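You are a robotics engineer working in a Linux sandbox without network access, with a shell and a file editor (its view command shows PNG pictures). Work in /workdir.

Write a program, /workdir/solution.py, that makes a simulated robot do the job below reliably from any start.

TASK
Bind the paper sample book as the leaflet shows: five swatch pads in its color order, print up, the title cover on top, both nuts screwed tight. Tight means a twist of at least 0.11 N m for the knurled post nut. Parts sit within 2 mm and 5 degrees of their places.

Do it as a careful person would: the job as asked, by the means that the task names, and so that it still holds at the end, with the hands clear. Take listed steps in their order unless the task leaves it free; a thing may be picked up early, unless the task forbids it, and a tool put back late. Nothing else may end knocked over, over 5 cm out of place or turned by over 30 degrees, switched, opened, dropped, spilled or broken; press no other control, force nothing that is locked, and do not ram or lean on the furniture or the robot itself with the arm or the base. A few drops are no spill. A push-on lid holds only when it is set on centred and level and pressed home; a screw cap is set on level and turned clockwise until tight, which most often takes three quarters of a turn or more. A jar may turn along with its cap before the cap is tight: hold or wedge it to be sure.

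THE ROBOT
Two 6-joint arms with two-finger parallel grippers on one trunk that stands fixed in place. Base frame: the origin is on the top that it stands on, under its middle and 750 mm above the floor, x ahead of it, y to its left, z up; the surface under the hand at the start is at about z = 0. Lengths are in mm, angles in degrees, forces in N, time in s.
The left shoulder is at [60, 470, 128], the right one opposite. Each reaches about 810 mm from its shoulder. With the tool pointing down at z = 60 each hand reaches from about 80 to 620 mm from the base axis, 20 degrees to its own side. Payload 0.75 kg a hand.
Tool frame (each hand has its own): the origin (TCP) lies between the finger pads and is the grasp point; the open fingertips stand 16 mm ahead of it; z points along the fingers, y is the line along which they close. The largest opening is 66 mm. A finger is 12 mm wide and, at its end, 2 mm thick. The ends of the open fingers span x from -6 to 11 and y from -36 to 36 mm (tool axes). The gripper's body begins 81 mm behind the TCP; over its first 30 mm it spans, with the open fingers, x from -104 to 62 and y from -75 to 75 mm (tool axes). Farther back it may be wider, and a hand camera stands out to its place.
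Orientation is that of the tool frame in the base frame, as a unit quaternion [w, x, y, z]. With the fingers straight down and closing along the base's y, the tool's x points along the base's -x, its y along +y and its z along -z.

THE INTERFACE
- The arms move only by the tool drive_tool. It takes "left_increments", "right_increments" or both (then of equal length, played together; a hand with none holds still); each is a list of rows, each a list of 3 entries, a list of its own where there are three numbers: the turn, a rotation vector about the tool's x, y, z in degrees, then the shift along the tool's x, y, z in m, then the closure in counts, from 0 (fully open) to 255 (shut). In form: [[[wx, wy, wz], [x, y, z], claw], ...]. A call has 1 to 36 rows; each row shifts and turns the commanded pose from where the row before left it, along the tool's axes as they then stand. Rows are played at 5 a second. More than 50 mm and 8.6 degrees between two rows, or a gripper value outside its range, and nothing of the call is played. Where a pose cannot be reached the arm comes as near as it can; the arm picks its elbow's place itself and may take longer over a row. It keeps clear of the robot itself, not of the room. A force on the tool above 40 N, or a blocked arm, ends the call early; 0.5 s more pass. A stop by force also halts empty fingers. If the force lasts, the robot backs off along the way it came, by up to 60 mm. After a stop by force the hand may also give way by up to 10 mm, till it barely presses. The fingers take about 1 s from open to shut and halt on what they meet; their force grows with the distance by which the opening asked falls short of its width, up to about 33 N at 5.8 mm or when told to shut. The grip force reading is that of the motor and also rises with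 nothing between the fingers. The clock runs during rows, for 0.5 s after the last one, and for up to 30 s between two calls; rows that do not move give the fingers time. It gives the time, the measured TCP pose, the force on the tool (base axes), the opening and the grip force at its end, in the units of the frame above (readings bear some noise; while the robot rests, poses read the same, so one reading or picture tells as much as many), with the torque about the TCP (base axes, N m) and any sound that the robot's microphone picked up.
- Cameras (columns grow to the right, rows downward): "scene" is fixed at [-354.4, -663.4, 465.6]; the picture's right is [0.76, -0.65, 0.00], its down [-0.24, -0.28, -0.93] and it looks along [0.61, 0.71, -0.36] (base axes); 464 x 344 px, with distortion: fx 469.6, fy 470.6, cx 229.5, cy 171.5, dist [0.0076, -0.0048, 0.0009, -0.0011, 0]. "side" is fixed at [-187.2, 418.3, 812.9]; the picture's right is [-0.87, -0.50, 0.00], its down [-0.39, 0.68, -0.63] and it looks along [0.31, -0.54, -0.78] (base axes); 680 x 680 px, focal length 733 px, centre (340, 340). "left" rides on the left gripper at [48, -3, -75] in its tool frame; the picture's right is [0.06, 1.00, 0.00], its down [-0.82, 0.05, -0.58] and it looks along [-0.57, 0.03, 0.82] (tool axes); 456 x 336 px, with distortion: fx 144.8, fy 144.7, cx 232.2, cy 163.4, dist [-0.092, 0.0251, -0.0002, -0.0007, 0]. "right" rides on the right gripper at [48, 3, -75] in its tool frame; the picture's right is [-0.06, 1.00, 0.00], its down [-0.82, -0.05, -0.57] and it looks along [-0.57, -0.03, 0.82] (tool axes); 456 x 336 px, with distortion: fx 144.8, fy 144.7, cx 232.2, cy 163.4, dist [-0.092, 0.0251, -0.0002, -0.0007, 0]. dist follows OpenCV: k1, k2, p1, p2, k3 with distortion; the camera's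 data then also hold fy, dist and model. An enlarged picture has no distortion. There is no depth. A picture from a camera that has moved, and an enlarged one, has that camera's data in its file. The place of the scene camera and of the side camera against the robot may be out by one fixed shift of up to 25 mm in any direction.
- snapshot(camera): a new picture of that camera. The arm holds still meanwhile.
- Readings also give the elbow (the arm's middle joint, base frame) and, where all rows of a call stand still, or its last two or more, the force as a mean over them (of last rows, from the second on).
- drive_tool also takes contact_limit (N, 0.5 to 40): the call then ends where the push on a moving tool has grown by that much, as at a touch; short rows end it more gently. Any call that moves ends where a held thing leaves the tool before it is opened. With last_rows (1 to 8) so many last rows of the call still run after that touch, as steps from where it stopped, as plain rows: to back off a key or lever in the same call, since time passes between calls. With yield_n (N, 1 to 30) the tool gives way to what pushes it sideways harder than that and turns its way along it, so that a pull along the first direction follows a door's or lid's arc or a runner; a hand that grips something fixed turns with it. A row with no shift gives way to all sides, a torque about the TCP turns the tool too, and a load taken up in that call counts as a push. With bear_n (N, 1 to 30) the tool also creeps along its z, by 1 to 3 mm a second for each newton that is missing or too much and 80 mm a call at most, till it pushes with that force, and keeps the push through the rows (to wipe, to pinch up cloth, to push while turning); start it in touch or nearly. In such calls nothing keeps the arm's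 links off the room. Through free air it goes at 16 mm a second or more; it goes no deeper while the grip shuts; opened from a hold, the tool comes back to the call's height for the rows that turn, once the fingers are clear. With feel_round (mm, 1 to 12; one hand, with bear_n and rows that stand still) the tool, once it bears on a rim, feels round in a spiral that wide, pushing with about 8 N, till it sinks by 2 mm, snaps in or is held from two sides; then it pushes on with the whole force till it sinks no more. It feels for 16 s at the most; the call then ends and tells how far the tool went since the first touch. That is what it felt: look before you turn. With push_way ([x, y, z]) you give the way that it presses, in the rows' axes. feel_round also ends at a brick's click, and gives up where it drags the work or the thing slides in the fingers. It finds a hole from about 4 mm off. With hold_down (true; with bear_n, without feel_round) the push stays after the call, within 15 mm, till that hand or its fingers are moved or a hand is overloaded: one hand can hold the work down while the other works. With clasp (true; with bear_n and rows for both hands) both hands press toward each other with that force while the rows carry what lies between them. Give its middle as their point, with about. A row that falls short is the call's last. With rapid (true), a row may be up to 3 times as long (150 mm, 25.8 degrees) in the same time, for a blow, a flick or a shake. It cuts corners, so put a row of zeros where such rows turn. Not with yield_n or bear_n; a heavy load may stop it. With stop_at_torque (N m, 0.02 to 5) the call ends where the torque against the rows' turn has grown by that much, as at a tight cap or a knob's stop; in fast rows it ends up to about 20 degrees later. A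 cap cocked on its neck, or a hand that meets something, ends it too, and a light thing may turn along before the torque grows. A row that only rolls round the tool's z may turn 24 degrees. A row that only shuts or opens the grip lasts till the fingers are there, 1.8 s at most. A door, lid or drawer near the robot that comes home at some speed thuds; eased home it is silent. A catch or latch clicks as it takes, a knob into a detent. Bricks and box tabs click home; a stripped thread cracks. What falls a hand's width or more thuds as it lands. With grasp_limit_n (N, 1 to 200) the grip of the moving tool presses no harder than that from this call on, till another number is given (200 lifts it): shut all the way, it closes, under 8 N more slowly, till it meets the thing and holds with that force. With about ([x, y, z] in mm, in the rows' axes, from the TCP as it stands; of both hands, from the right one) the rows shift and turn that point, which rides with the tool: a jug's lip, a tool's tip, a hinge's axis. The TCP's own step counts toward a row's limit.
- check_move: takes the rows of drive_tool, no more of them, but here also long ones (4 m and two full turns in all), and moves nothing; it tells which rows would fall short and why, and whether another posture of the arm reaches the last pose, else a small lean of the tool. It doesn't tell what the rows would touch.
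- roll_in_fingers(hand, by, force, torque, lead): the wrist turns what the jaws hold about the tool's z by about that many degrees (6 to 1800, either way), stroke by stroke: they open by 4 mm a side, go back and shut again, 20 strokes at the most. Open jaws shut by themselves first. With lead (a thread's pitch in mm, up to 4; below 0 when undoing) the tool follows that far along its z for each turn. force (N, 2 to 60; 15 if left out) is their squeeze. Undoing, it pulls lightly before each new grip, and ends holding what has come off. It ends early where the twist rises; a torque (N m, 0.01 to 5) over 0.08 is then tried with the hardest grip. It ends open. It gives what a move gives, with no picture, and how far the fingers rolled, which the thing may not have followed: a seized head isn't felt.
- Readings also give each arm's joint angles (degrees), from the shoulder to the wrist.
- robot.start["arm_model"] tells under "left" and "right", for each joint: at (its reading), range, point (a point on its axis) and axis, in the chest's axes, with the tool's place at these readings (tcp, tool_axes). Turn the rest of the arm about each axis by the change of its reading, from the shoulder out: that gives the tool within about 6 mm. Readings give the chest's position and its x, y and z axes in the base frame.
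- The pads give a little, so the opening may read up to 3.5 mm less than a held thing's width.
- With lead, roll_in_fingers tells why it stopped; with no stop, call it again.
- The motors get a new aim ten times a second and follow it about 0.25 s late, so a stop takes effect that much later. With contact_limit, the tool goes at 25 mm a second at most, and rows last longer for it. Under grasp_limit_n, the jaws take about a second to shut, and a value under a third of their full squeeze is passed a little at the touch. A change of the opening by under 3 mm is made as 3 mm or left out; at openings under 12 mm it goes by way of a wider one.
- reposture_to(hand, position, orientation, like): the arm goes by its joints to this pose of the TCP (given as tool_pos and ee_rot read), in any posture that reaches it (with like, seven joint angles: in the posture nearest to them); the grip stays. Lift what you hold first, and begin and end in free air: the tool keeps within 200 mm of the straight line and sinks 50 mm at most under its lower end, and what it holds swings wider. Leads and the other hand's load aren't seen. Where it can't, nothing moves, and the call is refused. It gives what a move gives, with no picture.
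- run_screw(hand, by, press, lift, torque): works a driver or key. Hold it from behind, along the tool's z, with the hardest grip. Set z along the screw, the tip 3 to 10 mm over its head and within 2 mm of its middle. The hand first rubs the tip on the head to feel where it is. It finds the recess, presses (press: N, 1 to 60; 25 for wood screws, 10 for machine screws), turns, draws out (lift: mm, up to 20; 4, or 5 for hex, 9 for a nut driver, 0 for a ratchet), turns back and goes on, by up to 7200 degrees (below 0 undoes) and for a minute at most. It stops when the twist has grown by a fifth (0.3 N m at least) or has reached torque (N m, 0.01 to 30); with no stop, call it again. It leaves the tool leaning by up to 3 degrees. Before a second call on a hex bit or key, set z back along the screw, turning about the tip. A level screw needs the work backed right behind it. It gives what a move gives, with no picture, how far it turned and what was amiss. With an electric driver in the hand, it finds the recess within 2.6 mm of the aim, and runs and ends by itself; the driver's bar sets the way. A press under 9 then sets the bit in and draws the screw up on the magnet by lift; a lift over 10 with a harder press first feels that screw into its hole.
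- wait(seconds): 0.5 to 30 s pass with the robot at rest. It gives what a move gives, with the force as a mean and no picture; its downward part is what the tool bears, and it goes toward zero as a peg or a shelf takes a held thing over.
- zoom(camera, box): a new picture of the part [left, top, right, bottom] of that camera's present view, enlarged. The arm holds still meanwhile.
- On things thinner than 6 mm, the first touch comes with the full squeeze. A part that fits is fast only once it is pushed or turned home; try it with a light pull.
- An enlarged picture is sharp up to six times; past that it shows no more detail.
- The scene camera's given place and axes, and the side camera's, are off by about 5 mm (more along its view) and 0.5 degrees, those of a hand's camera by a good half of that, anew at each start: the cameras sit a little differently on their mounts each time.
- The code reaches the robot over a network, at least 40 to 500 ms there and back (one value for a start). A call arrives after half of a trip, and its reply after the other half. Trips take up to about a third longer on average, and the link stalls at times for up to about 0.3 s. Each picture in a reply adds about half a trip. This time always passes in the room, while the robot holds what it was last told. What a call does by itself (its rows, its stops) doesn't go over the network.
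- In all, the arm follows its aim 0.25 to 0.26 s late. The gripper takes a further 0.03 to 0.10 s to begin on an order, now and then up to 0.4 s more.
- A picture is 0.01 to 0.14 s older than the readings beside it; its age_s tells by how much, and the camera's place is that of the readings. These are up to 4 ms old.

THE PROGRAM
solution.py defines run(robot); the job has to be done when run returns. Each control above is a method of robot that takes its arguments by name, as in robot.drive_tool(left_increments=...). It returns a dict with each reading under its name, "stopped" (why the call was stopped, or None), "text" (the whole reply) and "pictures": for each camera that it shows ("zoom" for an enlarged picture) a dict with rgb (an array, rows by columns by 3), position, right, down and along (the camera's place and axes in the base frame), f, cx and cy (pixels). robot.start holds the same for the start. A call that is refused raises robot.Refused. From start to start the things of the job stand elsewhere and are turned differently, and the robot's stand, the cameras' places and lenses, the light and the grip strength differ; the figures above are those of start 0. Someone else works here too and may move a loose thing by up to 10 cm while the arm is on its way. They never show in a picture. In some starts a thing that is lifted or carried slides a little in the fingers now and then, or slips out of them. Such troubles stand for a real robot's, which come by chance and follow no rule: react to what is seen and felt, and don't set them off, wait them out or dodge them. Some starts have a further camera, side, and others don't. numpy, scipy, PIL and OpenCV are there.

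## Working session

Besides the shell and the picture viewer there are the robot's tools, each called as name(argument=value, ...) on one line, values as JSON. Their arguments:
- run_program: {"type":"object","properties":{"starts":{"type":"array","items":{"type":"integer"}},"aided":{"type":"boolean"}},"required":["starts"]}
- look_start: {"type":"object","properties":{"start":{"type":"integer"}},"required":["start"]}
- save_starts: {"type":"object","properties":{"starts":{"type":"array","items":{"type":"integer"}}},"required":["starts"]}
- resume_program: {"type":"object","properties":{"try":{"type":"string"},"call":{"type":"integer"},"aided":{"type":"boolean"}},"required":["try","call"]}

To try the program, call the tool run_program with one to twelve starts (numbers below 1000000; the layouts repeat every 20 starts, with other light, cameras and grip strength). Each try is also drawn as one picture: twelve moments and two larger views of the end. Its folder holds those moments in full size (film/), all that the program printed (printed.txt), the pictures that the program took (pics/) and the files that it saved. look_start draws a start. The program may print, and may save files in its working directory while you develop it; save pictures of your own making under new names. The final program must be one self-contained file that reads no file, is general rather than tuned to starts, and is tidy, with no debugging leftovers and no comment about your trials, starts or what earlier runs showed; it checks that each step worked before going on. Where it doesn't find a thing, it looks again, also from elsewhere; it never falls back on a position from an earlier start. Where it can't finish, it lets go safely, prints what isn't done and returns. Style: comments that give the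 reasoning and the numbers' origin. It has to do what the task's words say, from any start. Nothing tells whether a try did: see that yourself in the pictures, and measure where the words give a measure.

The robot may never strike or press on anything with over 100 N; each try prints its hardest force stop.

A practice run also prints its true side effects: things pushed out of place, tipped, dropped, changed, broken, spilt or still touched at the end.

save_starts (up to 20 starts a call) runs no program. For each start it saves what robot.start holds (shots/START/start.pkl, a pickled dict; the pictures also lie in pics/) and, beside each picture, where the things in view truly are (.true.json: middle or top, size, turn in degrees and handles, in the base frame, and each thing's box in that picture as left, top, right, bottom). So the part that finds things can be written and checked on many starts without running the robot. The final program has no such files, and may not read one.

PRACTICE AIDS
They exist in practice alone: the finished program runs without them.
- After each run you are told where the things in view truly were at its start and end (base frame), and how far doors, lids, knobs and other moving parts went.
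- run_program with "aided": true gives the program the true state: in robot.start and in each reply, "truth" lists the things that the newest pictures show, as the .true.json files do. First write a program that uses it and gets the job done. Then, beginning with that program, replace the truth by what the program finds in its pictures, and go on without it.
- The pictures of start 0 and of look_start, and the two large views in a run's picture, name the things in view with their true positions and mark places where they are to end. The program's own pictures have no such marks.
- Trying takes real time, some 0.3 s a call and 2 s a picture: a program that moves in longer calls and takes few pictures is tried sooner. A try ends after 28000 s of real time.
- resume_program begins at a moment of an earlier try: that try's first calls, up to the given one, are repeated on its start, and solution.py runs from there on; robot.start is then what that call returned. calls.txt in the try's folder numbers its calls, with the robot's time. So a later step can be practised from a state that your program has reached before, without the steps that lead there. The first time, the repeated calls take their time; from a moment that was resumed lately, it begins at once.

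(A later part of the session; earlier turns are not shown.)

```bash
cd /workdir && ls && wc -l src/*.py && cat all.sh mk.sh && cat src/a_geom.py src/b_arm.py
```

```text
__pycache__
all.sh
c1.py
dv.py
ed.py
err.pkl
explib.py
f1.py
f2.py
kin0.py
lg.py
m1.py
m2.pkl
m2.py
m3.npy
m3.py
m4.py
mk.sh
mkres.py
mont.py
pics
runs
shots
sol_full.py
solution.py
src
src_ctx3
src_ctx5
st.py
start0
summ.py
t1.py
t10.py
t11.py
t12.py
t13.py
t14.py
t15.py
t16.py
t17.py
t18.py
t19.py
t2.py
t20.py
t21.py
t22.py
t23.py
t24.py
t25.py
t26.py
t3.py
t4.py
t5.py
t6.py
t7.py
t8.py
t9.py
tr.sh
u1.py
u2.py
u3.py
u4.py
u5.py
u6.py
u7.py
u8.py
u9.py
v
vis0.py
    66 src/a_geom.py
   273 src/b_arm.py
   407 src/c_see.py
   207 src/d_hand.py
    29 src/dev.py
   203 src/e_book.py
   187 src/f_nut.py
   266 src/g_job.py
    35 src/x1.py
    37 src/x10.py
     5 src/x11.py
    89 src/x2.py
    22 src/x3.py
    33 src/x4.py
    44 src/x5.py
    28 src/x6.py
    92 src/x7.py
    20 src/x8.py
    11 src/x9.py
    15 src/xr.py
  2069 total
#!/bin/bash
/workdir/mk.sh src/e_book.py src/f_nut.py src/g_job.py
#!/bin/bash
# usage: mk.sh tail...   -> solution.py (dev build)
cd /workdir; cat src/a_geom.py src/b_arm.py src/c_see.py src/d_hand.py "$@" src/dev.py > solution.py; python3 -m py_compile solution.py
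import cv2
import numpy as np
from scipy.optimize import least_squares
from scipy.spatial.transform import Rotation


# ---------------------------------------------------------------- poses (4 x 4 matrices; mm and degrees)

def pose(position=(0, 0, 0), turn=(0, 0, 0)):
    """A pose from a position and a rotation vector (or a rotation matrix)."""
    T = np.eye(4)
    T[:3, :3] = turn if np.ndim(turn) == 2 else Rotation.from_rotvec(turn, degrees=True).as_matrix()
    T[:3, 3] = position
    return T


def inverse(T):
    return pose(-T[:3, :3].T @ T[:3, 3], T[:3, :3].T)


def apply(T, points):
    return np.asarray(points, float) @ T[:3, :3].T + T[:3, 3]


def turn_of(T):
    return Rotation.from_matrix(T[:3, :3]).as_rotvec(degrees=True)


def difference(A, B):
    """Shift and turn that lead from pose B to pose A, in the axes that both are given in."""
    return np.r_[A[:3, 3] - B[:3, 3], turn_of(A @ inverse(B))]


def heading(T):
    return np.degrees(np.arctan2(T[1, 0], T[0, 0]))


def lean(T):
    """Angle between a thing's z axis and the vertical."""
    return np.degrees(np.arccos(np.clip(T[2, 2], -1, 1)))


def level(height):
    return pose((0, 0, height))


def raised(T, height):
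    return level(height) @ T


def backed(tool, way):
    return tool @ level(-way)


def flat(T, height):
    """A pose laid level at that height."""
    return pose((*T[:2, 3], height), (0, 0, heading(T)))


def pointing_down(position, yaw, tilt=0):
    """Tool pose with its x axis (the camera's side) toward yaw; a tilt above 0 lifts that side."""
    return pose(position, (0, 0, yaw)) @ pose(turn=(180, 0, 0)) @ pose(turn=(0, tilt, 0))


def unit(v):
    return v / np.linalg.norm(v, axis=-1, keepdims=True)


class Trouble(Exception):
    """A step did not work; the caller may try it another way."""


# ---------------------------------------------------------------- one arm

class Arm:
    """Moves one arm. All poses here are as its motors read them.

    Each joint trails its command by a friction band, and breaks loose in jumps of 0.2 to 0.6 degrees
    (1 to 3 mm at the tool). So the command is set ahead of the goal by the lag that the joint showed
    last, and exact places are reached with a short run-up, on which the joints slide instead of jump.
    """

    JOINTS = [0, 1, 3, 4, 5, 6]                             # the third of the seven readings is no joint
    BAND = np.array([0.16, 1.15, 0.4, 0.12, 0.22, 0.2])     # half the friction band, measured (degrees)
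    SAG = np.array([0, -1.3, -0.3, 0, 0, 0])                # the band's middle, from the arm's weight
    RUN_UP = np.array([0.8, 3.4, 1.8, 1.3, -1.6, 1.5])      # wider than the bands; signs as in a descent
    EASE = [1, 1, 0.65, 0.35, 0.12, 0, 0, 0]                # a run-up, row by row
    SHOULDER = np.arange(6) == 1
    STIFFNESS = 3300.0                                      # the shoulder's, in N mm for a degree
    OPENING = 66.0

    def __init__(self, robot, hand):
        self.robot, self.hand = robot, hand
        model = robot.start["arm_model"][hand]
        chest = np.array(robot.start["chest position"])
        self.zero = np.array(model["at"])[self.JOINTS]
        self.limits = np.array(model["range"])[self.JOINTS]
        self.points = np.array(model["point"])[self.JOINTS] + chest
        self.axes = unit(np.array(model["axis"])[self.JOINTS])
        self.tool = pose(np.array(model["tcp"]) + chest,
                         Rotation.from_matrix(np.array(model["tool_axes"]).T).as_matrix())
        self.shoulder = self.points[1]
        self.side = np.sign(self.shoulder[1])
        self.claw = 0
        self.bend = np.zeros(6)             # by so much the joints truly stand off their readings
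        self.read(robot.start)
        self.aim = self.q.copy()            # the joints' command, as far as it is known
        self.middle = np.zeros(6)           # command minus reading in the middle of the friction band
        self.run_in = False                 # whether a run-up has shown the band's lower edge at this place

    def read(self, reply):
        w, x, y, z = reply[self.hand + "_ee_rot"]
        self.as_read = pose(reply[self.hand + "_tool_pos"], Rotation.from_quat([x, y, z, w]).as_matrix())
        # The joint readings have only 0.1 degrees (0.9 mm at the tool), the tool's place is finer.
        self.q = self.solve(self.as_read, np.array(reply[self.hand + "_joint angles"])[self.JOINTS], bent=False)
        self.width = reply[self.hand + "_gripper_width"]
        self.force = np.array(reply[self.hand + "_wrist_force"])
        self.reply, self.rested = reply, False

    @property
    def at(self):
        return self.forward(self.q)

    def chain(self, q, bent=True):
        """The tool's pose at these joint angles, and how it changes for a degree of each joint."""
        T, axes, points = np.eye(4), [], []
        turns = Rotation.from_rotvec(self.axes * (q - self.zero)[:, None], degrees=True).as_matrix()
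        for axis, point, R in zip(self.axes, self.points, turns):
            axes.append(T[:3, :3] @ axis)
            points.append(apply(T, point))
            T = T @ pose(point - R @ point, R)
        T = T @ self.tool
        if bent:
            T[:3, :3] = pose(turn=self.bend @ axes)[:3, :3] @ T[:3, :3]
        return T, np.vstack([np.radians(np.cross(axes, T[:3, 3] - points)).T, np.transpose(axes)])

    def forward(self, q, bent=True):
        return self.chain(q, bent)[0]

    def solve(self, T, q, bent=True):
        q = np.array(q, float)
        for _ in range(60):
            now, J = self.chain(q, bent)
            miss = difference(T, now)
            if np.abs(miss).max() < 1e-3:
                break
            step = np.linalg.solve(J.T @ J + 1e-4 * np.eye(6), J.T @ miss)
            q += step / max(1, np.abs(step).max() / 20)
        return q

    def joints_for(self, T):
        """Joint angles for a pose, elbow up, or None if it is out of reach.

        The margins leave room for the friction bands, and keep the elbow off its stretched place."""
        toward = T[:3, 3] - self.shoulder
        swing = -self.side * np.degrees(np.arctan2(toward[1], toward[0]))
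        q = np.array([swing, 15, 80, 0, 80, 0])
        q[5] = (turn_of(inverse(self.forward(q)) @ T)[2]) * np.sign(self.axes[5] @ self.tool[:3, 2])
        q = self.solve(T, q)
        q[5] = (q[5] + 180) % 360 - 180
        margin = np.array([4, 4, 14, 4, 4, 4])
        inside = np.all((q > self.limits[:, 0] + margin) & (q < self.limits[:, 1] - margin))
        return q if inside and np.abs(difference(T, self.forward(q))).max() < 0.1 else None

    def reaches(self, *poses):
        return all(self.joints_for(T) is not None for T in poses)

    def row(self, start, end):
        step = inverse(self.forward(start, bent=False)) @ self.forward(end, bent=False)
        return [turn_of(step).tolist(), (step[:3, 3] / 1000).tolist(), int(self.claw)]

    def rows(self, path):
        """The rows that take the command through these joint angles, each with the angles at its end."""
        last = self.aim
        for q in path:
            way = difference(self.forward(q), self.forward(last))
            turn = max(np.linalg.norm(way[3:]), abs(q[5] - last[5]))
            count = 1 + int(max(np.linalg.norm(way[:3]) / 46, turn / 8))    # a row's limits
            for end in np.linspace(last, q, count + 1)[1:]:
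                yield self.row(last, end), end
                last = end

    def clears(self, T):
        """Whether the tool can come down to a pose without meeting the robot's own stand."""
        above, there = self.joints_for(raised(T, 90)), self.joints_for(raised(T, -8))
        if above is None or there is None:
            return False
        path = [*np.linspace(self.q, above, 4), there]
        rows = [self.row(start, end) for start, end in zip(path, path[1:])]
        return "fall short" not in self.robot.check_move(**{self.hand + "_increments": rows})["text"]

    def play(self, path, **options):
        """Sends a list of joint commands. Returns why the call was stopped, or None."""
        steps = list(self.rows(path))
        for first in range(0, len(steps), 36):
            rows, ends = zip(*steps[first:first + 36])
            self.read(self.robot.drive_tool(**{self.hand + "_increments": list(rows)}, **options))
            self.aim = ends[-1]
            if self.reply["stopped"]:
                self.lose_aim()
                return self.reply["stopped"]
        return None

    def play_through(self, path):
        stopped = self.play(path)
        if stopped:
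            raise Trouble("the %s arm was stopped: %s" % (self.hand, stopped))

    def lose_aim(self):
        """After a move that the robot ended or made by itself the command is near the reading."""
        self.aim, self.middle, self.run_in = self.q.copy(), self.SAG.copy(), False

    def line(self, goal, step):
        """Joint angles along the straight way from here to a pose, starting and ending gently."""
        end = self.joints_for(goal)
        if end is None:
            raise Trouble("the %s arm cannot reach %s" % (self.hand, np.round(goal[:3, 3])))
        way = difference(goal, self.at)
        turn = max(np.abs(end - self.q)[3:].max(), np.linalg.norm(way[3:]))
        count = int(np.ceil(max(np.linalg.norm(way[:3]) / step, turn / 6.5))) + 2
        speed = np.minimum(np.minimum(np.arange(count) + 1, count - np.arange(count)), 2)
        path = []
        for part in np.cumsum(speed) / speed.sum():
            between = self.q + part * (end - self.q)
            T = self.forward(between)
            T[:3, 3] = goal[:3, 3] - (1 - part) * way[:3]
            path.append(self.solve(T, between))
        return path

    def move(self, goal, step=35):
        """Drives straight to a pose in free air, each joint's command ahead by its lag; learns the lags anew."""
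        commands, start, last = [], self.q.copy(), self.q
        way = np.clip((self.aim - self.q - self.middle) / self.BAND, -1, 1)
        for q in self.line(goal, step):
            way = np.clip(way + (q - last) / 0.1, -1, 1)
            commands.append(q + self.middle + way * self.BAND)
            last = q
        self.play_through(commands + commands[-1:])
        sliding = (np.abs(way) == 1) & ((self.q - start) * way > 0.5)
        self.middle[sliding] = (self.aim - self.q - way * self.BAND)[sliding]
        self.run_in = False

    def run_up(self, goal, joints, gain):
        """Backs the chosen joints off and slides them to their goal; learns from what they miss it by.

        All commands end in the middle of their bands, where the next rows' scatter moves the joints least."""
        side = joints * np.sign(self.RUN_UP) * self.BAND
        rest = np.where(joints, goal, self.q) + self.middle
        self.play_through([rest + side - joints * self.RUN_UP * part for part in self.EASE] + [rest])
        self.middle += gain * joints * (goal - self.q)

    def hover(self, goal, height, points, tolerance):
        """Comes to rest so far over a pose that the shoulder joint alone can bring the tool down to it.

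        points (tool frame) are to arrive within the tolerance, sideways. The wrist joints make up for what
        the big joints miss, as their levers are short. Each run-up scatters by about 0.4 mm, so it is
        repeated till one is good. Returns the shoulder's angle at the pose."""
        q = self.solve(goal, self.q)
        above = q + self.SHOULDER * height / self.chain(q)[1][2, 1]

        def misses(wrist=(0, 0, 0)):
            there = self.forward(np.where(self.SHOULDER, q, self.q + np.r_[0, 0, 0, wrist]))
            return (apply(there, points) - apply(goal, points))[:, :2]

        def too_high():
            return np.min(apply(self.at, points)[:, 2] - apply(goal, points)[:, 2]) - height

        if np.abs(difference(self.forward(above), self.at)).max() > 6:
            self.move(raised(self.forward(above), 10))
        for attempt in range(24):
            gain = max(1 / (1 + attempt), 0.3)
            nudge = least_squares(lambda x: np.r_[misses(x).ravel(), 0.1 * x], np.zeros(3)).x
            if not (self.run_in and -1.5 < too_high() < 2.5 and np.abs(nudge).max() < 0.9):
                self.run_up(above, np.ones(6, bool), gain)
                self.run_in = True
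            elif np.linalg.norm(misses(), axis=1).max() > tolerance * (1 + attempt / 24):
                need = np.abs(nudge) / [1, 1, 3]        # the last joint's lever is the shortest
                self.run_up(self.q + np.r_[0, 0, 0, nudge], np.r_[0, 0, 0, need] > 0.4 * need.max(), gain)
            else:
                break
        self.note('hover', attempt, np.linalg.norm(misses(), axis=1).max(), too_high())  #DEV
        return q[1]

    def sink(self, angle, further=0.0):
        """Lowers the tool by the shoulder joint alone, in one row, to that angle and so many mm further."""
        angle += self.middle[1] + self.BAND[1] - further / self.chain(self.q)[1][2, 1]
        self.play_through([np.where(self.SHOULDER, angle, self.aim)] * 2)

    def shake_toward(self, goal):
        """Leans toward a near pose that something may block, while the wrist circles and comes to rest.

        The arm's spring is 0.75 N for each mm that the goal lies beyond the block; the circles are 2 mm wide."""
        q = self.solve(goal, self.q)
        rest = q + self.middle + np.sign(q - self.q) * self.BAND * [0, 1, 1, 0, 0, 0]
        phase = np.radians(72 * np.arange(12))[:, None]
        circles = np.c_[np.zeros((12, 3)), 0.9 * np.cos(phase), 0.9 * np.sin(phase), 1.2 * np.sin(0.7 * phase)]
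        self.play_through(rest + circles * np.clip(np.linspace(2, 0, 12), 0, 1)[:, None])

    def touch_down(self, goal):
        """Lowers the tool toward a pose that may be 10 mm out, till it meets something; then eases off.

        A folded arm is stiff (4 N/mm), so the force tells; a stretched one is soft, and stays behind its command."""
        forces = []
        for height in range(12, -15, -3):
            q = self.solve(raised(goal, height), self.q)
            self.play_through([q + self.middle + np.sign(q - self.q) * self.BAND] * 2)
            forces.append(self.force[2])
            P('    touch', height, self.at[2, 3] - goal[2, 3], self.force)  #DEV
            if height < 9 and (self.at[2, 3] - goal[2, 3] > height + 4.5 or forces[-1] > np.median(forces) + 5):
                break
        self.ease_off()

    def ease_off(self):
        self.play_through([self.q + self.middle])

    def roll(self, by, press=None, **options):
        """Turns the last joint, clockwise from above, and bears down with so many N meanwhile.

        Returns why the call was stopped, or None."""
        start, joint = self.aim.copy(), (np.arange(6) == 5) * np.sign(self.axes[5] @ self.tool[:3, 2])
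        if press is not None:
            lever = -np.degrees(self.chain(self.q)[1][2, 1])
            start[1] = self.q[1] + self.middle[1] + self.BAND[1] + press * lever / self.STIFFNESS
        return self.play(np.linspace(start, start + by * joint, 2 + int(abs(by) / 8))[1:], **options)

    def level(self, thing):
        """Corrects the bend of the wrist by a thing (tool frame) that is known to lie level."""
        for _ in range(2):
            T, J = self.chain(self.q)
            turn = np.degrees(np.cross((T @ thing)[:3, 2], (0, 0, 1)))
            self.bend[3:5] += np.linalg.lstsq(J[3:5, 3:5], turn[:2], rcond=0.1)[0]

    def grip(self, width, force=None):
        """Sets the opening, or shuts (width 0) with that force."""
        self.claw = round(255 * (1 - width / self.OPENING))
        self.play([self.aim] * 3, **({"grasp_limit_n": force} if force else {}))

    def note(self, *a):  #DEV
        if hasattr(self.robot, 'calls'): self.robot.note(*a)  #DEV
```

```bash
cd /workdir && cat src/c_see.py
```

```text
# ---------------------------------------------------------------- the things (sizes in mm, measured in enlarged pictures)

# Colours as (log red/green, log green/blue), which shade leaves alone: each in cool light, and in sunshine.
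COLOURS = {
    "purple": ((0.24, -0.44), (0.41, -0.30)), "red": ((0.75, 0.05), (0.97, 0.19)),
    "green": ((-0.31, 0.38), (-0.15, 0.51)), "yellow": ((0.12, 0.77), (0.25, 0.94)),
    "orange": ((0.42, 0.57), (0.58, 0.76)), "white": ((-0.01, 0.03), (0.06, 0.09)),
    "navy": ((-0.15, -0.27), (0.0, -0.12)), "wood": ((0.25, 0.11), (0.52, 0.43)),
    "board": ((0.09, 0.19), (0.21, 0.35)), "table": ((0.03, 0.35), (0.19, 0.52)),
}
PAD_COLOURS = ["purple", "red", "green", "yellow", "orange", "white"]

BOARD_TOP = 12.0        # above the table
BATTEN_TOP = 20.0       # where the pads and the title cover lie at first
BACK_TOP = 14.5
POST_HEIGHT = 50.7      # above the back cover
PAD = (146.0, 50.0, 8.0)
COVER = (150.0, 54.0, 3.0)
HOLES = np.array([[48.0, 16.0, 0.0], [-48.0, 16.0, 0.0]])   # from the middle of the printed face; posts alike
HOLE_RADIUS, POST_RADIUS = 2.9, 2.5
NUT_RADIUS, BORE_RADIUS = 8.9, 2.8
FINGERTIP = 16.0        # ahead of the TCP


def circle(radius, centre=(0, 0, 0), count=24):
    a = np.arange(count) * 2 * np.pi / count
    return np.c_[radius * np.cos(a), radius * np.sin(a), np.zeros(count)] + centre


def slab(size, rounding=3.0, top=(0, 0, 0)):
    """Corner points of a plate with rounded corners, from the middle of its top face."""
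    arcs = circle(rounding, count=12) @ pose(turn=(0, 0, 15))[:3, :3]
    face = arcs + np.sign(arcs) * [size[0] / 2 - rounding, size[1] / 2 - rounding, 0] + top
    return np.vstack([face, face - [0, 0, size[2]]])


def rod(radius, bottom, top):
    return np.vstack([circle(radius, bottom, 48), circle(radius, top, 48)])


class Outline:
    """A convex piece of a thing. The fit looks for its silhouette.

    kind: "solid" has the colour inside, "hole" has it outside, "edge" is any sharp step."""

    def __init__(self, corners, colour=None, kind="solid", spacing=4.0):
        self.corners, self.colour, self.kind, self.spacing = np.asarray(corners, float), colour, kind, spacing

    def samples(self, view, T):
        """Points on the silhouette (in the thing's frame), and the outward normals in the picture."""
        pixels = view.project(apply(T, self.corners))
        hull = cv2.convexHull(pixels.astype(np.float32), returnPoints=False)[:, 0]
        a, b = hull, np.roll(hull, -1)
        along = pixels[b] - pixels[a]
        ends = np.cumsum(np.linalg.norm(along, axis=1))
        count = int(np.clip(ends[-1] / self.spacing, 10, 240))
        way = (np.arange(count) + 0.5) * ends[-1] / count
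        k = np.searchsorted(ends, way)
        part = 1 - (ends[k] - way) / np.linalg.norm(along[k], axis=1)
        points = self.corners[a[k]] + part[:, None] * (self.corners[b[k]] - self.corners[a[k]])
        return points, unit(along[k])[:, ::-1] * [1, -1]


def fingers(opening):
    """The fingers' ends in the tool frame: the tip's two corners, and the edges that run back from them."""
    corners = np.array([[9.7, 0, 16], [-0.3, 0, 16], [16.4, 31.8, -32], [-11.7, 0, -51], [0, 50, -55]])
    return [Outline((corners + [0, opening / 2, 0]) * [1, side, 1], "black", spacing=3.0) for side in (-1, 1)]


# The two wooden corners that the back cover lies in, and a post's end from its flat tip down.
NEST = [Outline(slab((31.7, 72.4, 3), 0.3, (68.35 * end, 0, 0.7)), "wood") for end in (-1, 1)]
POST_END = [Outline(circle(1.55), spacing=2.5),
            Outline(np.vstack([circle(1.55), rod(POST_RADIUS, (0, 0, -7), (0, 0, -1))]), spacing=3.0)]
# A nut's frame: its middle, with z toward the closed end, which is domed by 1 mm.
BORE = np.array([0, 0, -7.0])
NUT_BODY = np.vstack([rod(NUT_RADIUS, BORE, (0, 0, 6)), circle(6, -BORE)])
NUT = [Outline(NUT_BODY, "brass", spacing=3.0)]
# Over the book a nut's side mirrors the dark cover, and only its top looks like brass.
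NUT_OVER_BOOK = [Outline(NUT_BODY, kind="edge", spacing=3.0), Outline(circle(NUT_RADIUS, (0, 0, 6), 48), "brass", spacing=3.0)]
ROLLS = (0, 25, -25, 50, -50, 75, -75)      # a fallen part may lean on something; a fit finds it from 13 degrees off
HALF_TURN = pose(turn=(0, 0, 180))
OTHER_END = pose(turn=(180, 0, 0))
LABEL = np.array([(x, y, 0) for x in range(-40, 41, 5) for y in (-3, 0, 3)])   # white on the title cover only
TEXT = np.array([(x, -15.5, 0) for x in range(12, 54)])                          # the line on a pad

# The leaflet's frame: the middle of its dark picture "from above", x to the right, y up the sheet. Its marks
# are that picture and the back cover of step 1; steps 2 to 6 each show the next pad in full colour.
LEAFLET_LEAN, LEAFLET_HEIGHT = 63.0, 42.0
LEAFLET_MARKS = [Outline([(-91, -33, 0), (91, -33, 0), (91, 33, 0), (-91, 33, 0)], "ink"),
                 Outline([(-298, 170, 0), (-280, 183, 0), (-209, 156, 0), (-227, 143, 0)], "ink", spacing=2.0)]
LEAFLET_PADS = np.array([(-153, 183, 0), (-54, 182, 0), (44, 181, 0), (-253, 99, 0), (-153, 99, 0)])


class Part:
    """A swatch pad or a cover. Its frame: the middle of the printed face, x along it, y toward the holes."""

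    def __init__(self, name, colour, size):
        self.name, self.colour, self.size, self.thickness = name, colour, size, size[2]
        self.body = [Outline(slab(size), colour)]
        self.holes = [Outline(circle(HOLE_RADIUS, hole), colour, "hole", 2.0) for hole in HOLES]
        self.back = pose((0, 0, -self.thickness), (0, 180, 0))      # from one face to the other
        self.home = None                                            # where it lay at first


# ---------------------------------------------------------------- pictures

class View:
    """An enlarged picture (it has no distortion), and the pose of its camera."""

    def __init__(self, picture, camera):
        self.camera, self.f, self.centre = camera, picture["f"], np.array([picture["cx"], picture["cy"]])
        self.rgb = cv2.GaussianBlur(picture["rgb"].astype(np.float32), (0, 0), 0.7)
        self.shape = self.rgb.shape[:2]
        logs = np.log(cv2.GaussianBlur(self.rgb, (0, 0), 0.7) + 8)      # + 8 quiets the grain in the dark
        self.tint = logs[..., :2] - logs[..., 1:]
        self.distance = {}
        for name, ends in COLOURS.items():
            cool, warm = np.float32(ends)
            warmth = np.clip((self.tint - cool) @ (warm - cool) / np.sum((warm - cool) ** 2), 0, 1)
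            self.distance[name] = np.linalg.norm(self.tint - cool - warmth[..., None] * (warm - cool), axis=2)
        self.hidden = np.zeros(self.shape, np.uint8)
        self.known = {}

    def project(self, points):
        seen = apply(inverse(self.camera), points)
        return self.f * seen[..., :2] / np.maximum(seen[..., 2:], 1) + self.centre

    def on_plane(self, pixels, plane):
        """Where the rays through these pixels meet the x-y plane of a pose, in that pose's frame."""
        camera = inverse(plane) @ self.camera
        slopes = (np.asarray(pixels, float) - self.centre) / self.f
        rays = np.concatenate([slopes, np.ones_like(slopes[..., :1])], axis=-1) @ camera[:3, :3].T
        return camera[:3, 3] - rays * camera[2, 3] / np.minimum(rays[..., 2:], -0.05)

    def hide(self, points):
        hull = cv2.convexHull(np.clip(self.project(points), -5000, 5000).astype(np.int32))
        cv2.fillConvexPoly(self.hidden, hull, 1)

    def hide_all_but(self, points):
        window = np.ones_like(self.hidden)
        cv2.fillConvexPoly(window, cv2.convexHull(np.round(self.project(points)).astype(np.int32)), 0)
        self.hidden |= window

    def pick(self, image, pixels):
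        x, y = np.moveaxis(np.asarray(pixels, np.float32).reshape(len(pixels), -1, 2), -1, 0)
        values = cv2.remap(image, x, y, cv2.INTER_LINEAR, borderMode=cv2.BORDER_REPLICATE)
        return values.reshape(np.shape(pixels)[:-1] + image.shape[2:])

    def shows(self, pixels, margin=3):
        inside = np.all((pixels > margin) & (pixels < np.array(self.shape[::-1]) - 1 - margin), axis=-1)
        return inside & (self.pick(self.hidden, pixels) == 0)

    def likeness(self, colour):
        """From 0 to 1 for each pixel: whether this is the nearest of the known colours."""
        if colour not in self.known:
            if colour == "black":
                lead = 0.3 * np.log(0.5 * np.median(self.rgb) / (self.rgb.max(axis=2) + 1))
            elif colour == "ink":           # much darker than the paper round it, in sun or shade
                light = self.rgb.max(axis=2) + 1
                lead = 0.3 * np.log(0.55 * cv2.morphologyEx(light, cv2.MORPH_CLOSE, np.ones((61, 61))) / light)
            elif colour == "brass":         # like the yellow paper, but redder, and paler in its gleam
                lead = np.minimum(self.tint[..., 1] - 0.59, 0.5 * self.tint[..., 1] + 0.05 - self.tint[..., 0])
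            else:
                lead = np.min([d for name, d in self.distance.items() if name != colour], 0) - self.distance[colour]
            self.known[colour] = (0.5 + 0.5 * np.tanh(lead / 0.06)).astype(np.float32)
        return self.known[colour]

    def blobs(self, colour, least, gaps=0):
        """The outlines (pixels) of the patches of one colour, largest first; gaps of so many pixels are bridged."""
        mask = ((self.likeness(colour) > 0.5) & (self.hidden == 0)).astype(np.uint8)
        mask = cv2.morphologyEx(mask, cv2.MORPH_CLOSE, np.ones((gaps | 1, gaps | 1), np.uint8))
        mask = cv2.morphologyEx(mask, cv2.MORPH_OPEN, np.ones((3, 3), np.uint8))
        found = cv2.findContours(mask, cv2.RETR_EXTERNAL, cv2.CHAIN_APPROX_NONE)[0]
        return [c[:, 0] for c in sorted(found, key=cv2.contourArea, reverse=True) if cv2.contourArea(c) > least]


def find_edges(view, outline, T, reach):
    """Searches so many pixels to either side of a silhouette for the thing's real edge.

    Gives the points that are in view, their normals, the pixels of the edge, and how plain it is."""
    points, normals = outline.samples(view, T)
    pixels = view.project(apply(T, points))
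    seen = view.shows(pixels)
    points, normals, pixels = points[seen], normals[seen], pixels[seen]
    if not len(points):
        return points, normals, pixels, np.zeros(0)
    steps = np.arange(-reach - 3, reach + 3.1, 0.5)
    line = pixels[:, None] + steps[:, None] * normals[:, None]
    aside = normals[:, None, ::-1] * [1, -1]
    rgb = sum(view.pick(view.rgb, line + k * aside) for k in (-1, 0, 1)) / 3
    inner, outer = rgb[:, 4:-8], rgb[:, 8:-4]
    jump = np.linalg.norm(outer - inner, axis=2)
    score = jump / (np.linalg.norm(outer + inner, axis=2) / 2 + 40)
    if outline.kind == "hole":
        score *= inner.sum(axis=2) < outer.sum(axis=2)
    if outline.kind != "edge":
        like = view.pick(view.likeness(outline.colour), line)
        score *= like[:, 12:] if outline.kind == "hole" else like[:, :-12] * (1 - 0.85 * like[:, 12:])
    score *= view.shows(line[:, 6:-6], 1) * np.exp(-0.5 * (steps[6:-6] / reach) ** 2)
    rows, best = np.arange(len(points)), score.argmax(axis=1)
    strength = score[rows, best]
    for _ in range(3):      # the colour tells which edge it is, the steepest place tells where exactly
        best = np.clip(best, 1, jump.shape[1] - 2)
        best += np.argmax([jump[rows, best + k] for k in (-1, 0, 1)], axis=0) - 1
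    best = np.clip(best, 1, jump.shape[1] - 2)
    a, b, c = (jump[rows, best + k] for k in (-1, 0, 1))
    offset = steps[6:-6][best] + np.clip(0.25 * (a - c) / np.minimum(a - 2 * b + c, -1e-6), -0.5, 0.5)
    return points, normals, pixels + offset[:, None] * normals, np.clip(strength / 0.05 - 0.4, 0, 1)


class Fit:
    """The pose at which a thing's outlines lie on the edges in a picture.

    slack: how far the guess may be off, as (mm along x, y, z, degrees about them) in the thing's frame.
    share: the part of the visible outline that has an edge within 1.2 pixels; count: so many points;
    quality: ranks fits by both, and by how closely the points lie on the edges."""

    def __init__(self, view, outlines, guess, slack, reaches=(20, 12, 7, 4, 2.5, 2.5)):
        self.T, self.share, self.count = guess, 0.0, 0
        x, slack = np.zeros(6), np.asarray(slack, float)
        for reach in reaches:
            points, normals, edges, plain = map(np.concatenate, zip(*(find_edges(view, o, self.T, reach) for o in outlines)))
            if plain.sum() < 6:
                self.share, self.count = 0.0, 0
                return

            def misses(x):
                return ((view.project(apply(guess @ pose(x[:3], x[3:]), points)) - edges) * normals).sum(axis=1)

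            scale = max(reach / 4, 0.5)
            miss = misses(x)
            J = np.transpose([(misses(x + 1e-3 * e) - miss) / 1e-3 for e in np.eye(6)])
            for soft in (3, 2, 1, 1):       # stray edges count less and less
                weight = plain / (1 + (miss / (soft * scale)) ** 2) ** 2 / (2 * scale) ** 2
                x = x - np.linalg.solve(J.T @ (J * weight[:, None]) + np.diag(slack ** -2.0),
                                        J.T @ (weight * miss) + x / slack ** 2)
                miss = misses(x)
            self.T = guess @ pose(x[:3], x[3:])
            self.count = int(np.sum((np.abs(miss) < 1.2) & (plain > 0.2)))
            self.share = self.count / len(points)
            self.quality = self.share * np.sum(np.exp(-0.5 * (miss / 0.8) ** 2) * (plain > 0.2))


def share_on_edges(view, outlines, T, within=1.5):
    """How much of these outlines is seen where this pose puts them (0 if they are out of view)."""
    points, normals, edges, plain = map(np.concatenate, zip(*(find_edges(view, o, T, 3) for o in outlines)))
    if len(points) < 6:
        return 0.0
    return np.mean((np.linalg.norm(view.project(apply(T, points)) - edges, axis=1) < within) & (plain > 0.2))


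def search(view, outlines, T, reach):
    """Tries every shift of some outlines in the picture, up to so many pixels; for small shiny things.

    Gives the best shift, and from 0 to 1 how much of the outlines then lies on edges that run their way."""
    points, normals = map(np.concatenate, zip(*(o.samples(view, T) for o in outlines)))
    logs = np.log(cv2.GaussianBlur(view.rgb, (0, 0), 1.0) + 20)
    slopes = [cv2.Sobel(logs, cv2.CV_32F, *order) / 8 for order in ((1, 0), (0, 1))]
    steps = np.arange(-reach, reach + 1)
    shifts = np.stack(np.meshgrid(steps, steps), axis=-1).reshape(-1, 2)
    pixels = view.project(apply(T, points))[:, None] + shifts
    gx, gy = (view.pick(slope, pixels) for slope in slopes)
    nx, ny = normals.T[..., None, None]
    across, along = np.linalg.norm(gx * nx + gy * ny, axis=2), np.linalg.norm(gx * ny - gy * nx, axis=2)
    clear = np.maximum(across - along, 0) * view.shows(pixels)
    score = np.mean(clear / (clear + 0.05), axis=0)
    return shifts[score.argmax()], score.max()


def find_slabs(view, colour, outlines, plane, rolls=(0,)):
    """Fits a pad or cover to each large patch of its colour that lies near a plane; the best fits come first.

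    A patch may be cut off by a finger or the picture's border, so each of its ends is tried as the true one.
    One that seems too long is nearer than the plane."""
    fits, camera = [], apply(inverse(plane), view.camera[:3, 3])
    for blob in view.blobs(colour, 40)[:3]:
        rim = view.on_plane(blob, plane)[:, :2].astype(np.float32)
        middle, (a, b), angle = cv2.minAreaRect(rim)
        scale, spare = min(PAD[0] / max(a, b, 1), 1), (PAD[0] - max(a, b)) / 2
        if 0.15 < cv2.contourArea(rim) / (PAD[0] * PAD[1]) < 3:
            patch = plane @ pose(camera + scale * ((*middle, 0) - camera), (0, 0, angle if a > b else angle + 90))
            for shift in (0, spare, -spare) if spare > 8 else (0,):
                for roll in rolls:
                    fit = Fit(view, outlines, patch @ pose((shift, 0, 0), (roll, 0, 0)), [15, 15, 15, 8, 6, 10])
                    if fit.share > 0.45 and fit.count > 25 and -30 < (inverse(plane) @ fit.T)[2, 3] < 60:
                        fits.append(fit)
    return sorted(fits, key=lambda fit: -fit.quality)


def find_part(view, part, plane):
    """The pose of a part's face that is in view (printed or not), or None; and whether its holes' side is plain."""
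    fits = [fit for fit in find_slabs(view, part.colour, part.body, plane, ROLLS) if fit.share > 0.65]
    for fit in sorted(fits, key=lambda fit: part.colour == "navy" and not shows_label(view, fit.T)):
        face = fit.T if apply(inverse(fit.T), view.camera[:3, 3])[2] > -part.thickness / 2 else fit.T @ part.back
        sides = [face, face @ HALF_TURN]
        signs = [darkness_of_holes(view, T) + 3 * darkness_of_text(view, T) * (part.size == PAD) for T in sides]
        return sides[np.argmax(signs)], np.ptp(signs) > 0.15
    return None, False


def darkness_of_holes(view, T):
    """By how much the places of the holes are darker than the paper round them (log)."""
    spots = apply(T, [np.vstack([circle(1.0, hole, 8), circle(6.0, hole, 8)]) for hole in HOLES])
    pixels = view.project(spots)
    light = np.log(view.pick(view.rgb, pixels).sum(axis=2) + 24)
    dark = np.median(light[:, 8:], axis=1) - light[:, :8].mean(axis=1)
    return np.sum(dark * view.shows(pixels).all(axis=1))


def darkness_of_text(view, T):
    """The same for a pad's line of text, against the darker of its two sides: 0.09 or more, and 0 on the back."""
    pixels = view.project(apply(T, TEXT + np.array([-5, -1, 0, 1, 5])[:, None, None] * [0, 1, 0]))
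    light, seen = np.log(view.pick(view.rgb, pixels).sum(axis=2) + 24), view.shows(pixels).all(axis=0)
    return (np.minimum(light[0], light[4]) - light[1:4].mean(axis=0)) @ seen / max(seen.sum(), 10)


def shows_label(view, T):
    return view.pick(view.likeness("navy"), view.project(apply(T, LABEL))).mean() < 0.6


def shows_print(view, part, T):
    return darkness_of_text(view, T) > 0.035 if part.size == PAD else shows_label(view, T)


def find_back_cover(view, outlines=NEST):
    """The back cover's pose, by the nest's outlines or its own; or None. The posts tell which way round it lies."""
    posts = [Outline(rod(POST_RADIUS, hole, hole + [0, 0, POST_HEIGHT]), spacing=2.0) for hole in HOLES]
    for fit in find_slabs(view, "navy", outlines, level(BACK_TOP)):
        if not shows_label(view, fit.T):
            return max((fit.T, fit.T @ HALF_TURN), key=lambda T: search(view, posts, T, 3)[1])
    return None


def spot_nuts(view, height=13):
    """Where brass patches of a nut's size are, taken to be at that height (between table and board)."""
    found = []
    for blob in view.blobs("brass", 20, round(view.f / 40)):    # gleams cut a nut into stripes
        hull, sides = cv2.moments(cv2.convexHull(blob)), cv2.minAreaRect(blob)[1]
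        place = view.on_plane([hull["m10"] / hull["m00"], hull["m01"] / hull["m00"]], pose((0, 0, height)))
        place[2] = height
        radius = np.sqrt(hull["m00"] / np.pi) * apply(inverse(view.camera), place)[2] / view.f
        if 0.7 < radius / NUT_RADIUS < 1.7 and max(sides) < 2.2 * min(sides):
            found.append(place)
    return found


def amid_navy(view, place):
    """Whether a spot shows against the title cover."""
    facing = pose(place, view.camera[:3, :3])
    ring = view.project(apply(facing, circle(2 * NUT_RADIUS)))
    return np.sum(view.pick(view.likeness("navy"), ring) * view.shows(ring)) > 0.2 * view.shows(ring).sum()


def fit_nut(view, place):
    """The pose of the nut near a place, standing or lying, or None. Its ends aren't told apart here."""
    fits = []
    for spot in sorted(spot_nuts(view, place[2]), key=lambda spot: np.linalg.norm(spot - place))[:1]:
        for height in place[2] + np.array([-6, 6]):
            middle = np.r_[view.on_plane(view.project(spot), pose((0, 0, height)))[:2], height]
            fits.append(Fit(view, NUT, pose(middle), [5, 5, 10, 6, 6, 0.01]))
            for yaw in range(0, 180, 30):
                lying = pose(middle, (0, 0, yaw)) @ pose(turn=(0, 90, 0))
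                fits.append(Fit(view, NUT, lying, [10, 5, 5, 20, 6, 0.01]))
    best = max(fits, key=lambda fit: fit.share, default=None)
    P('    nutfit', best and best.share)  #DEV
    return best.T if best and best.share > 0.6 else None


def track_nut(view, guess):
    """The pose of an upright nut within some 4 mm of a guess, in the fingers or on a post; or None."""
    shift, _ = search(view, NUT_OVER_BOOK[:1], guess, 45)
    start = guess @ pose(view.on_plane(view.project(guess[:3, 3]) + shift, guess))
    fit = Fit(view, NUT_OVER_BOOK, start, [3, 3, 5, 3, 3, 0.01], (12, 7, 4, 2.5, 2.5))
    P('    track', fit.share)  #DEV
    return fit.T if fit.share > 0.65 else None


def shows_bore(view, nut):
    """Whether the end that this pose takes for the open one has a dark, sharply bounded middle."""
    bore = [Outline(circle(BORE_RADIUS, BORE), "brass", "hole", 2.0)]
    fit = Fit(view, bore, nut, [1.5, 1.5, 0.01, 0.01, 0.01, 0.01], (10, 6, 3, 2.5))
    inner, outer = (np.median(view.pick(view.rgb, view.project(apply(fit.T, circle(radius, BORE)))).sum(axis=1)) + 24
                    for radius in (BORE_RADIUS - 0.7, BORE_RADIUS + 0.7))
    P('    bore', fit.share, inner / outer)  #DEV
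    return fit.share > 0.6 and inner < 0.7 * outer


def read_leaflet(view):
    """The five pads' colours from the bottom of the book up, and the leaflet's pose; None if they aren't plain."""
    along_pad = np.array([(x, y - 0.38 * x, 0) for x in range(-20, 21, 4) for y in (-2, 2)])
    for blob in view.blobs("ink", 300)[:12]:
        x, y, _ = view.on_plane(cv2.minAreaRect(blob)[0], pose((0, 0, LEAFLET_HEIGHT)))
        for yaw in (-90, -110, -70) if np.hypot(x, y) < 1200 else ():
            T = pose((x, y, LEAFLET_HEIGHT), (0, 0, yaw)) @ pose(turn=(LEAFLET_LEAN, 0, 0))
            for marks in LEAFLET_MARKS[:1], LEAFLET_MARKS:
                T = Fit(view, marks, T, [40, 40, 40, 3, 10, 5]).T
            pixels = view.project(apply(T, LEAFLET_PADS[:, None] + along_pad))
            if min(share_on_edges(view, [mark], T) for mark in LEAFLET_MARKS) > 0.5 and view.shows(pixels).all():
                distances = np.array([np.median(view.pick(view.distance[name], pixels), axis=1) for name in PAD_COLOURS])
                order = [PAD_COLOURS[k] for k in distances.argmin(axis=0)]
                best, second = np.sort(distances, axis=0)[:2]
                P('   ', order, best, second)  #DEV
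                if len(set(order)) == len(order) and np.all(best < 0.6 * second):
                    return order, T
    return None
```

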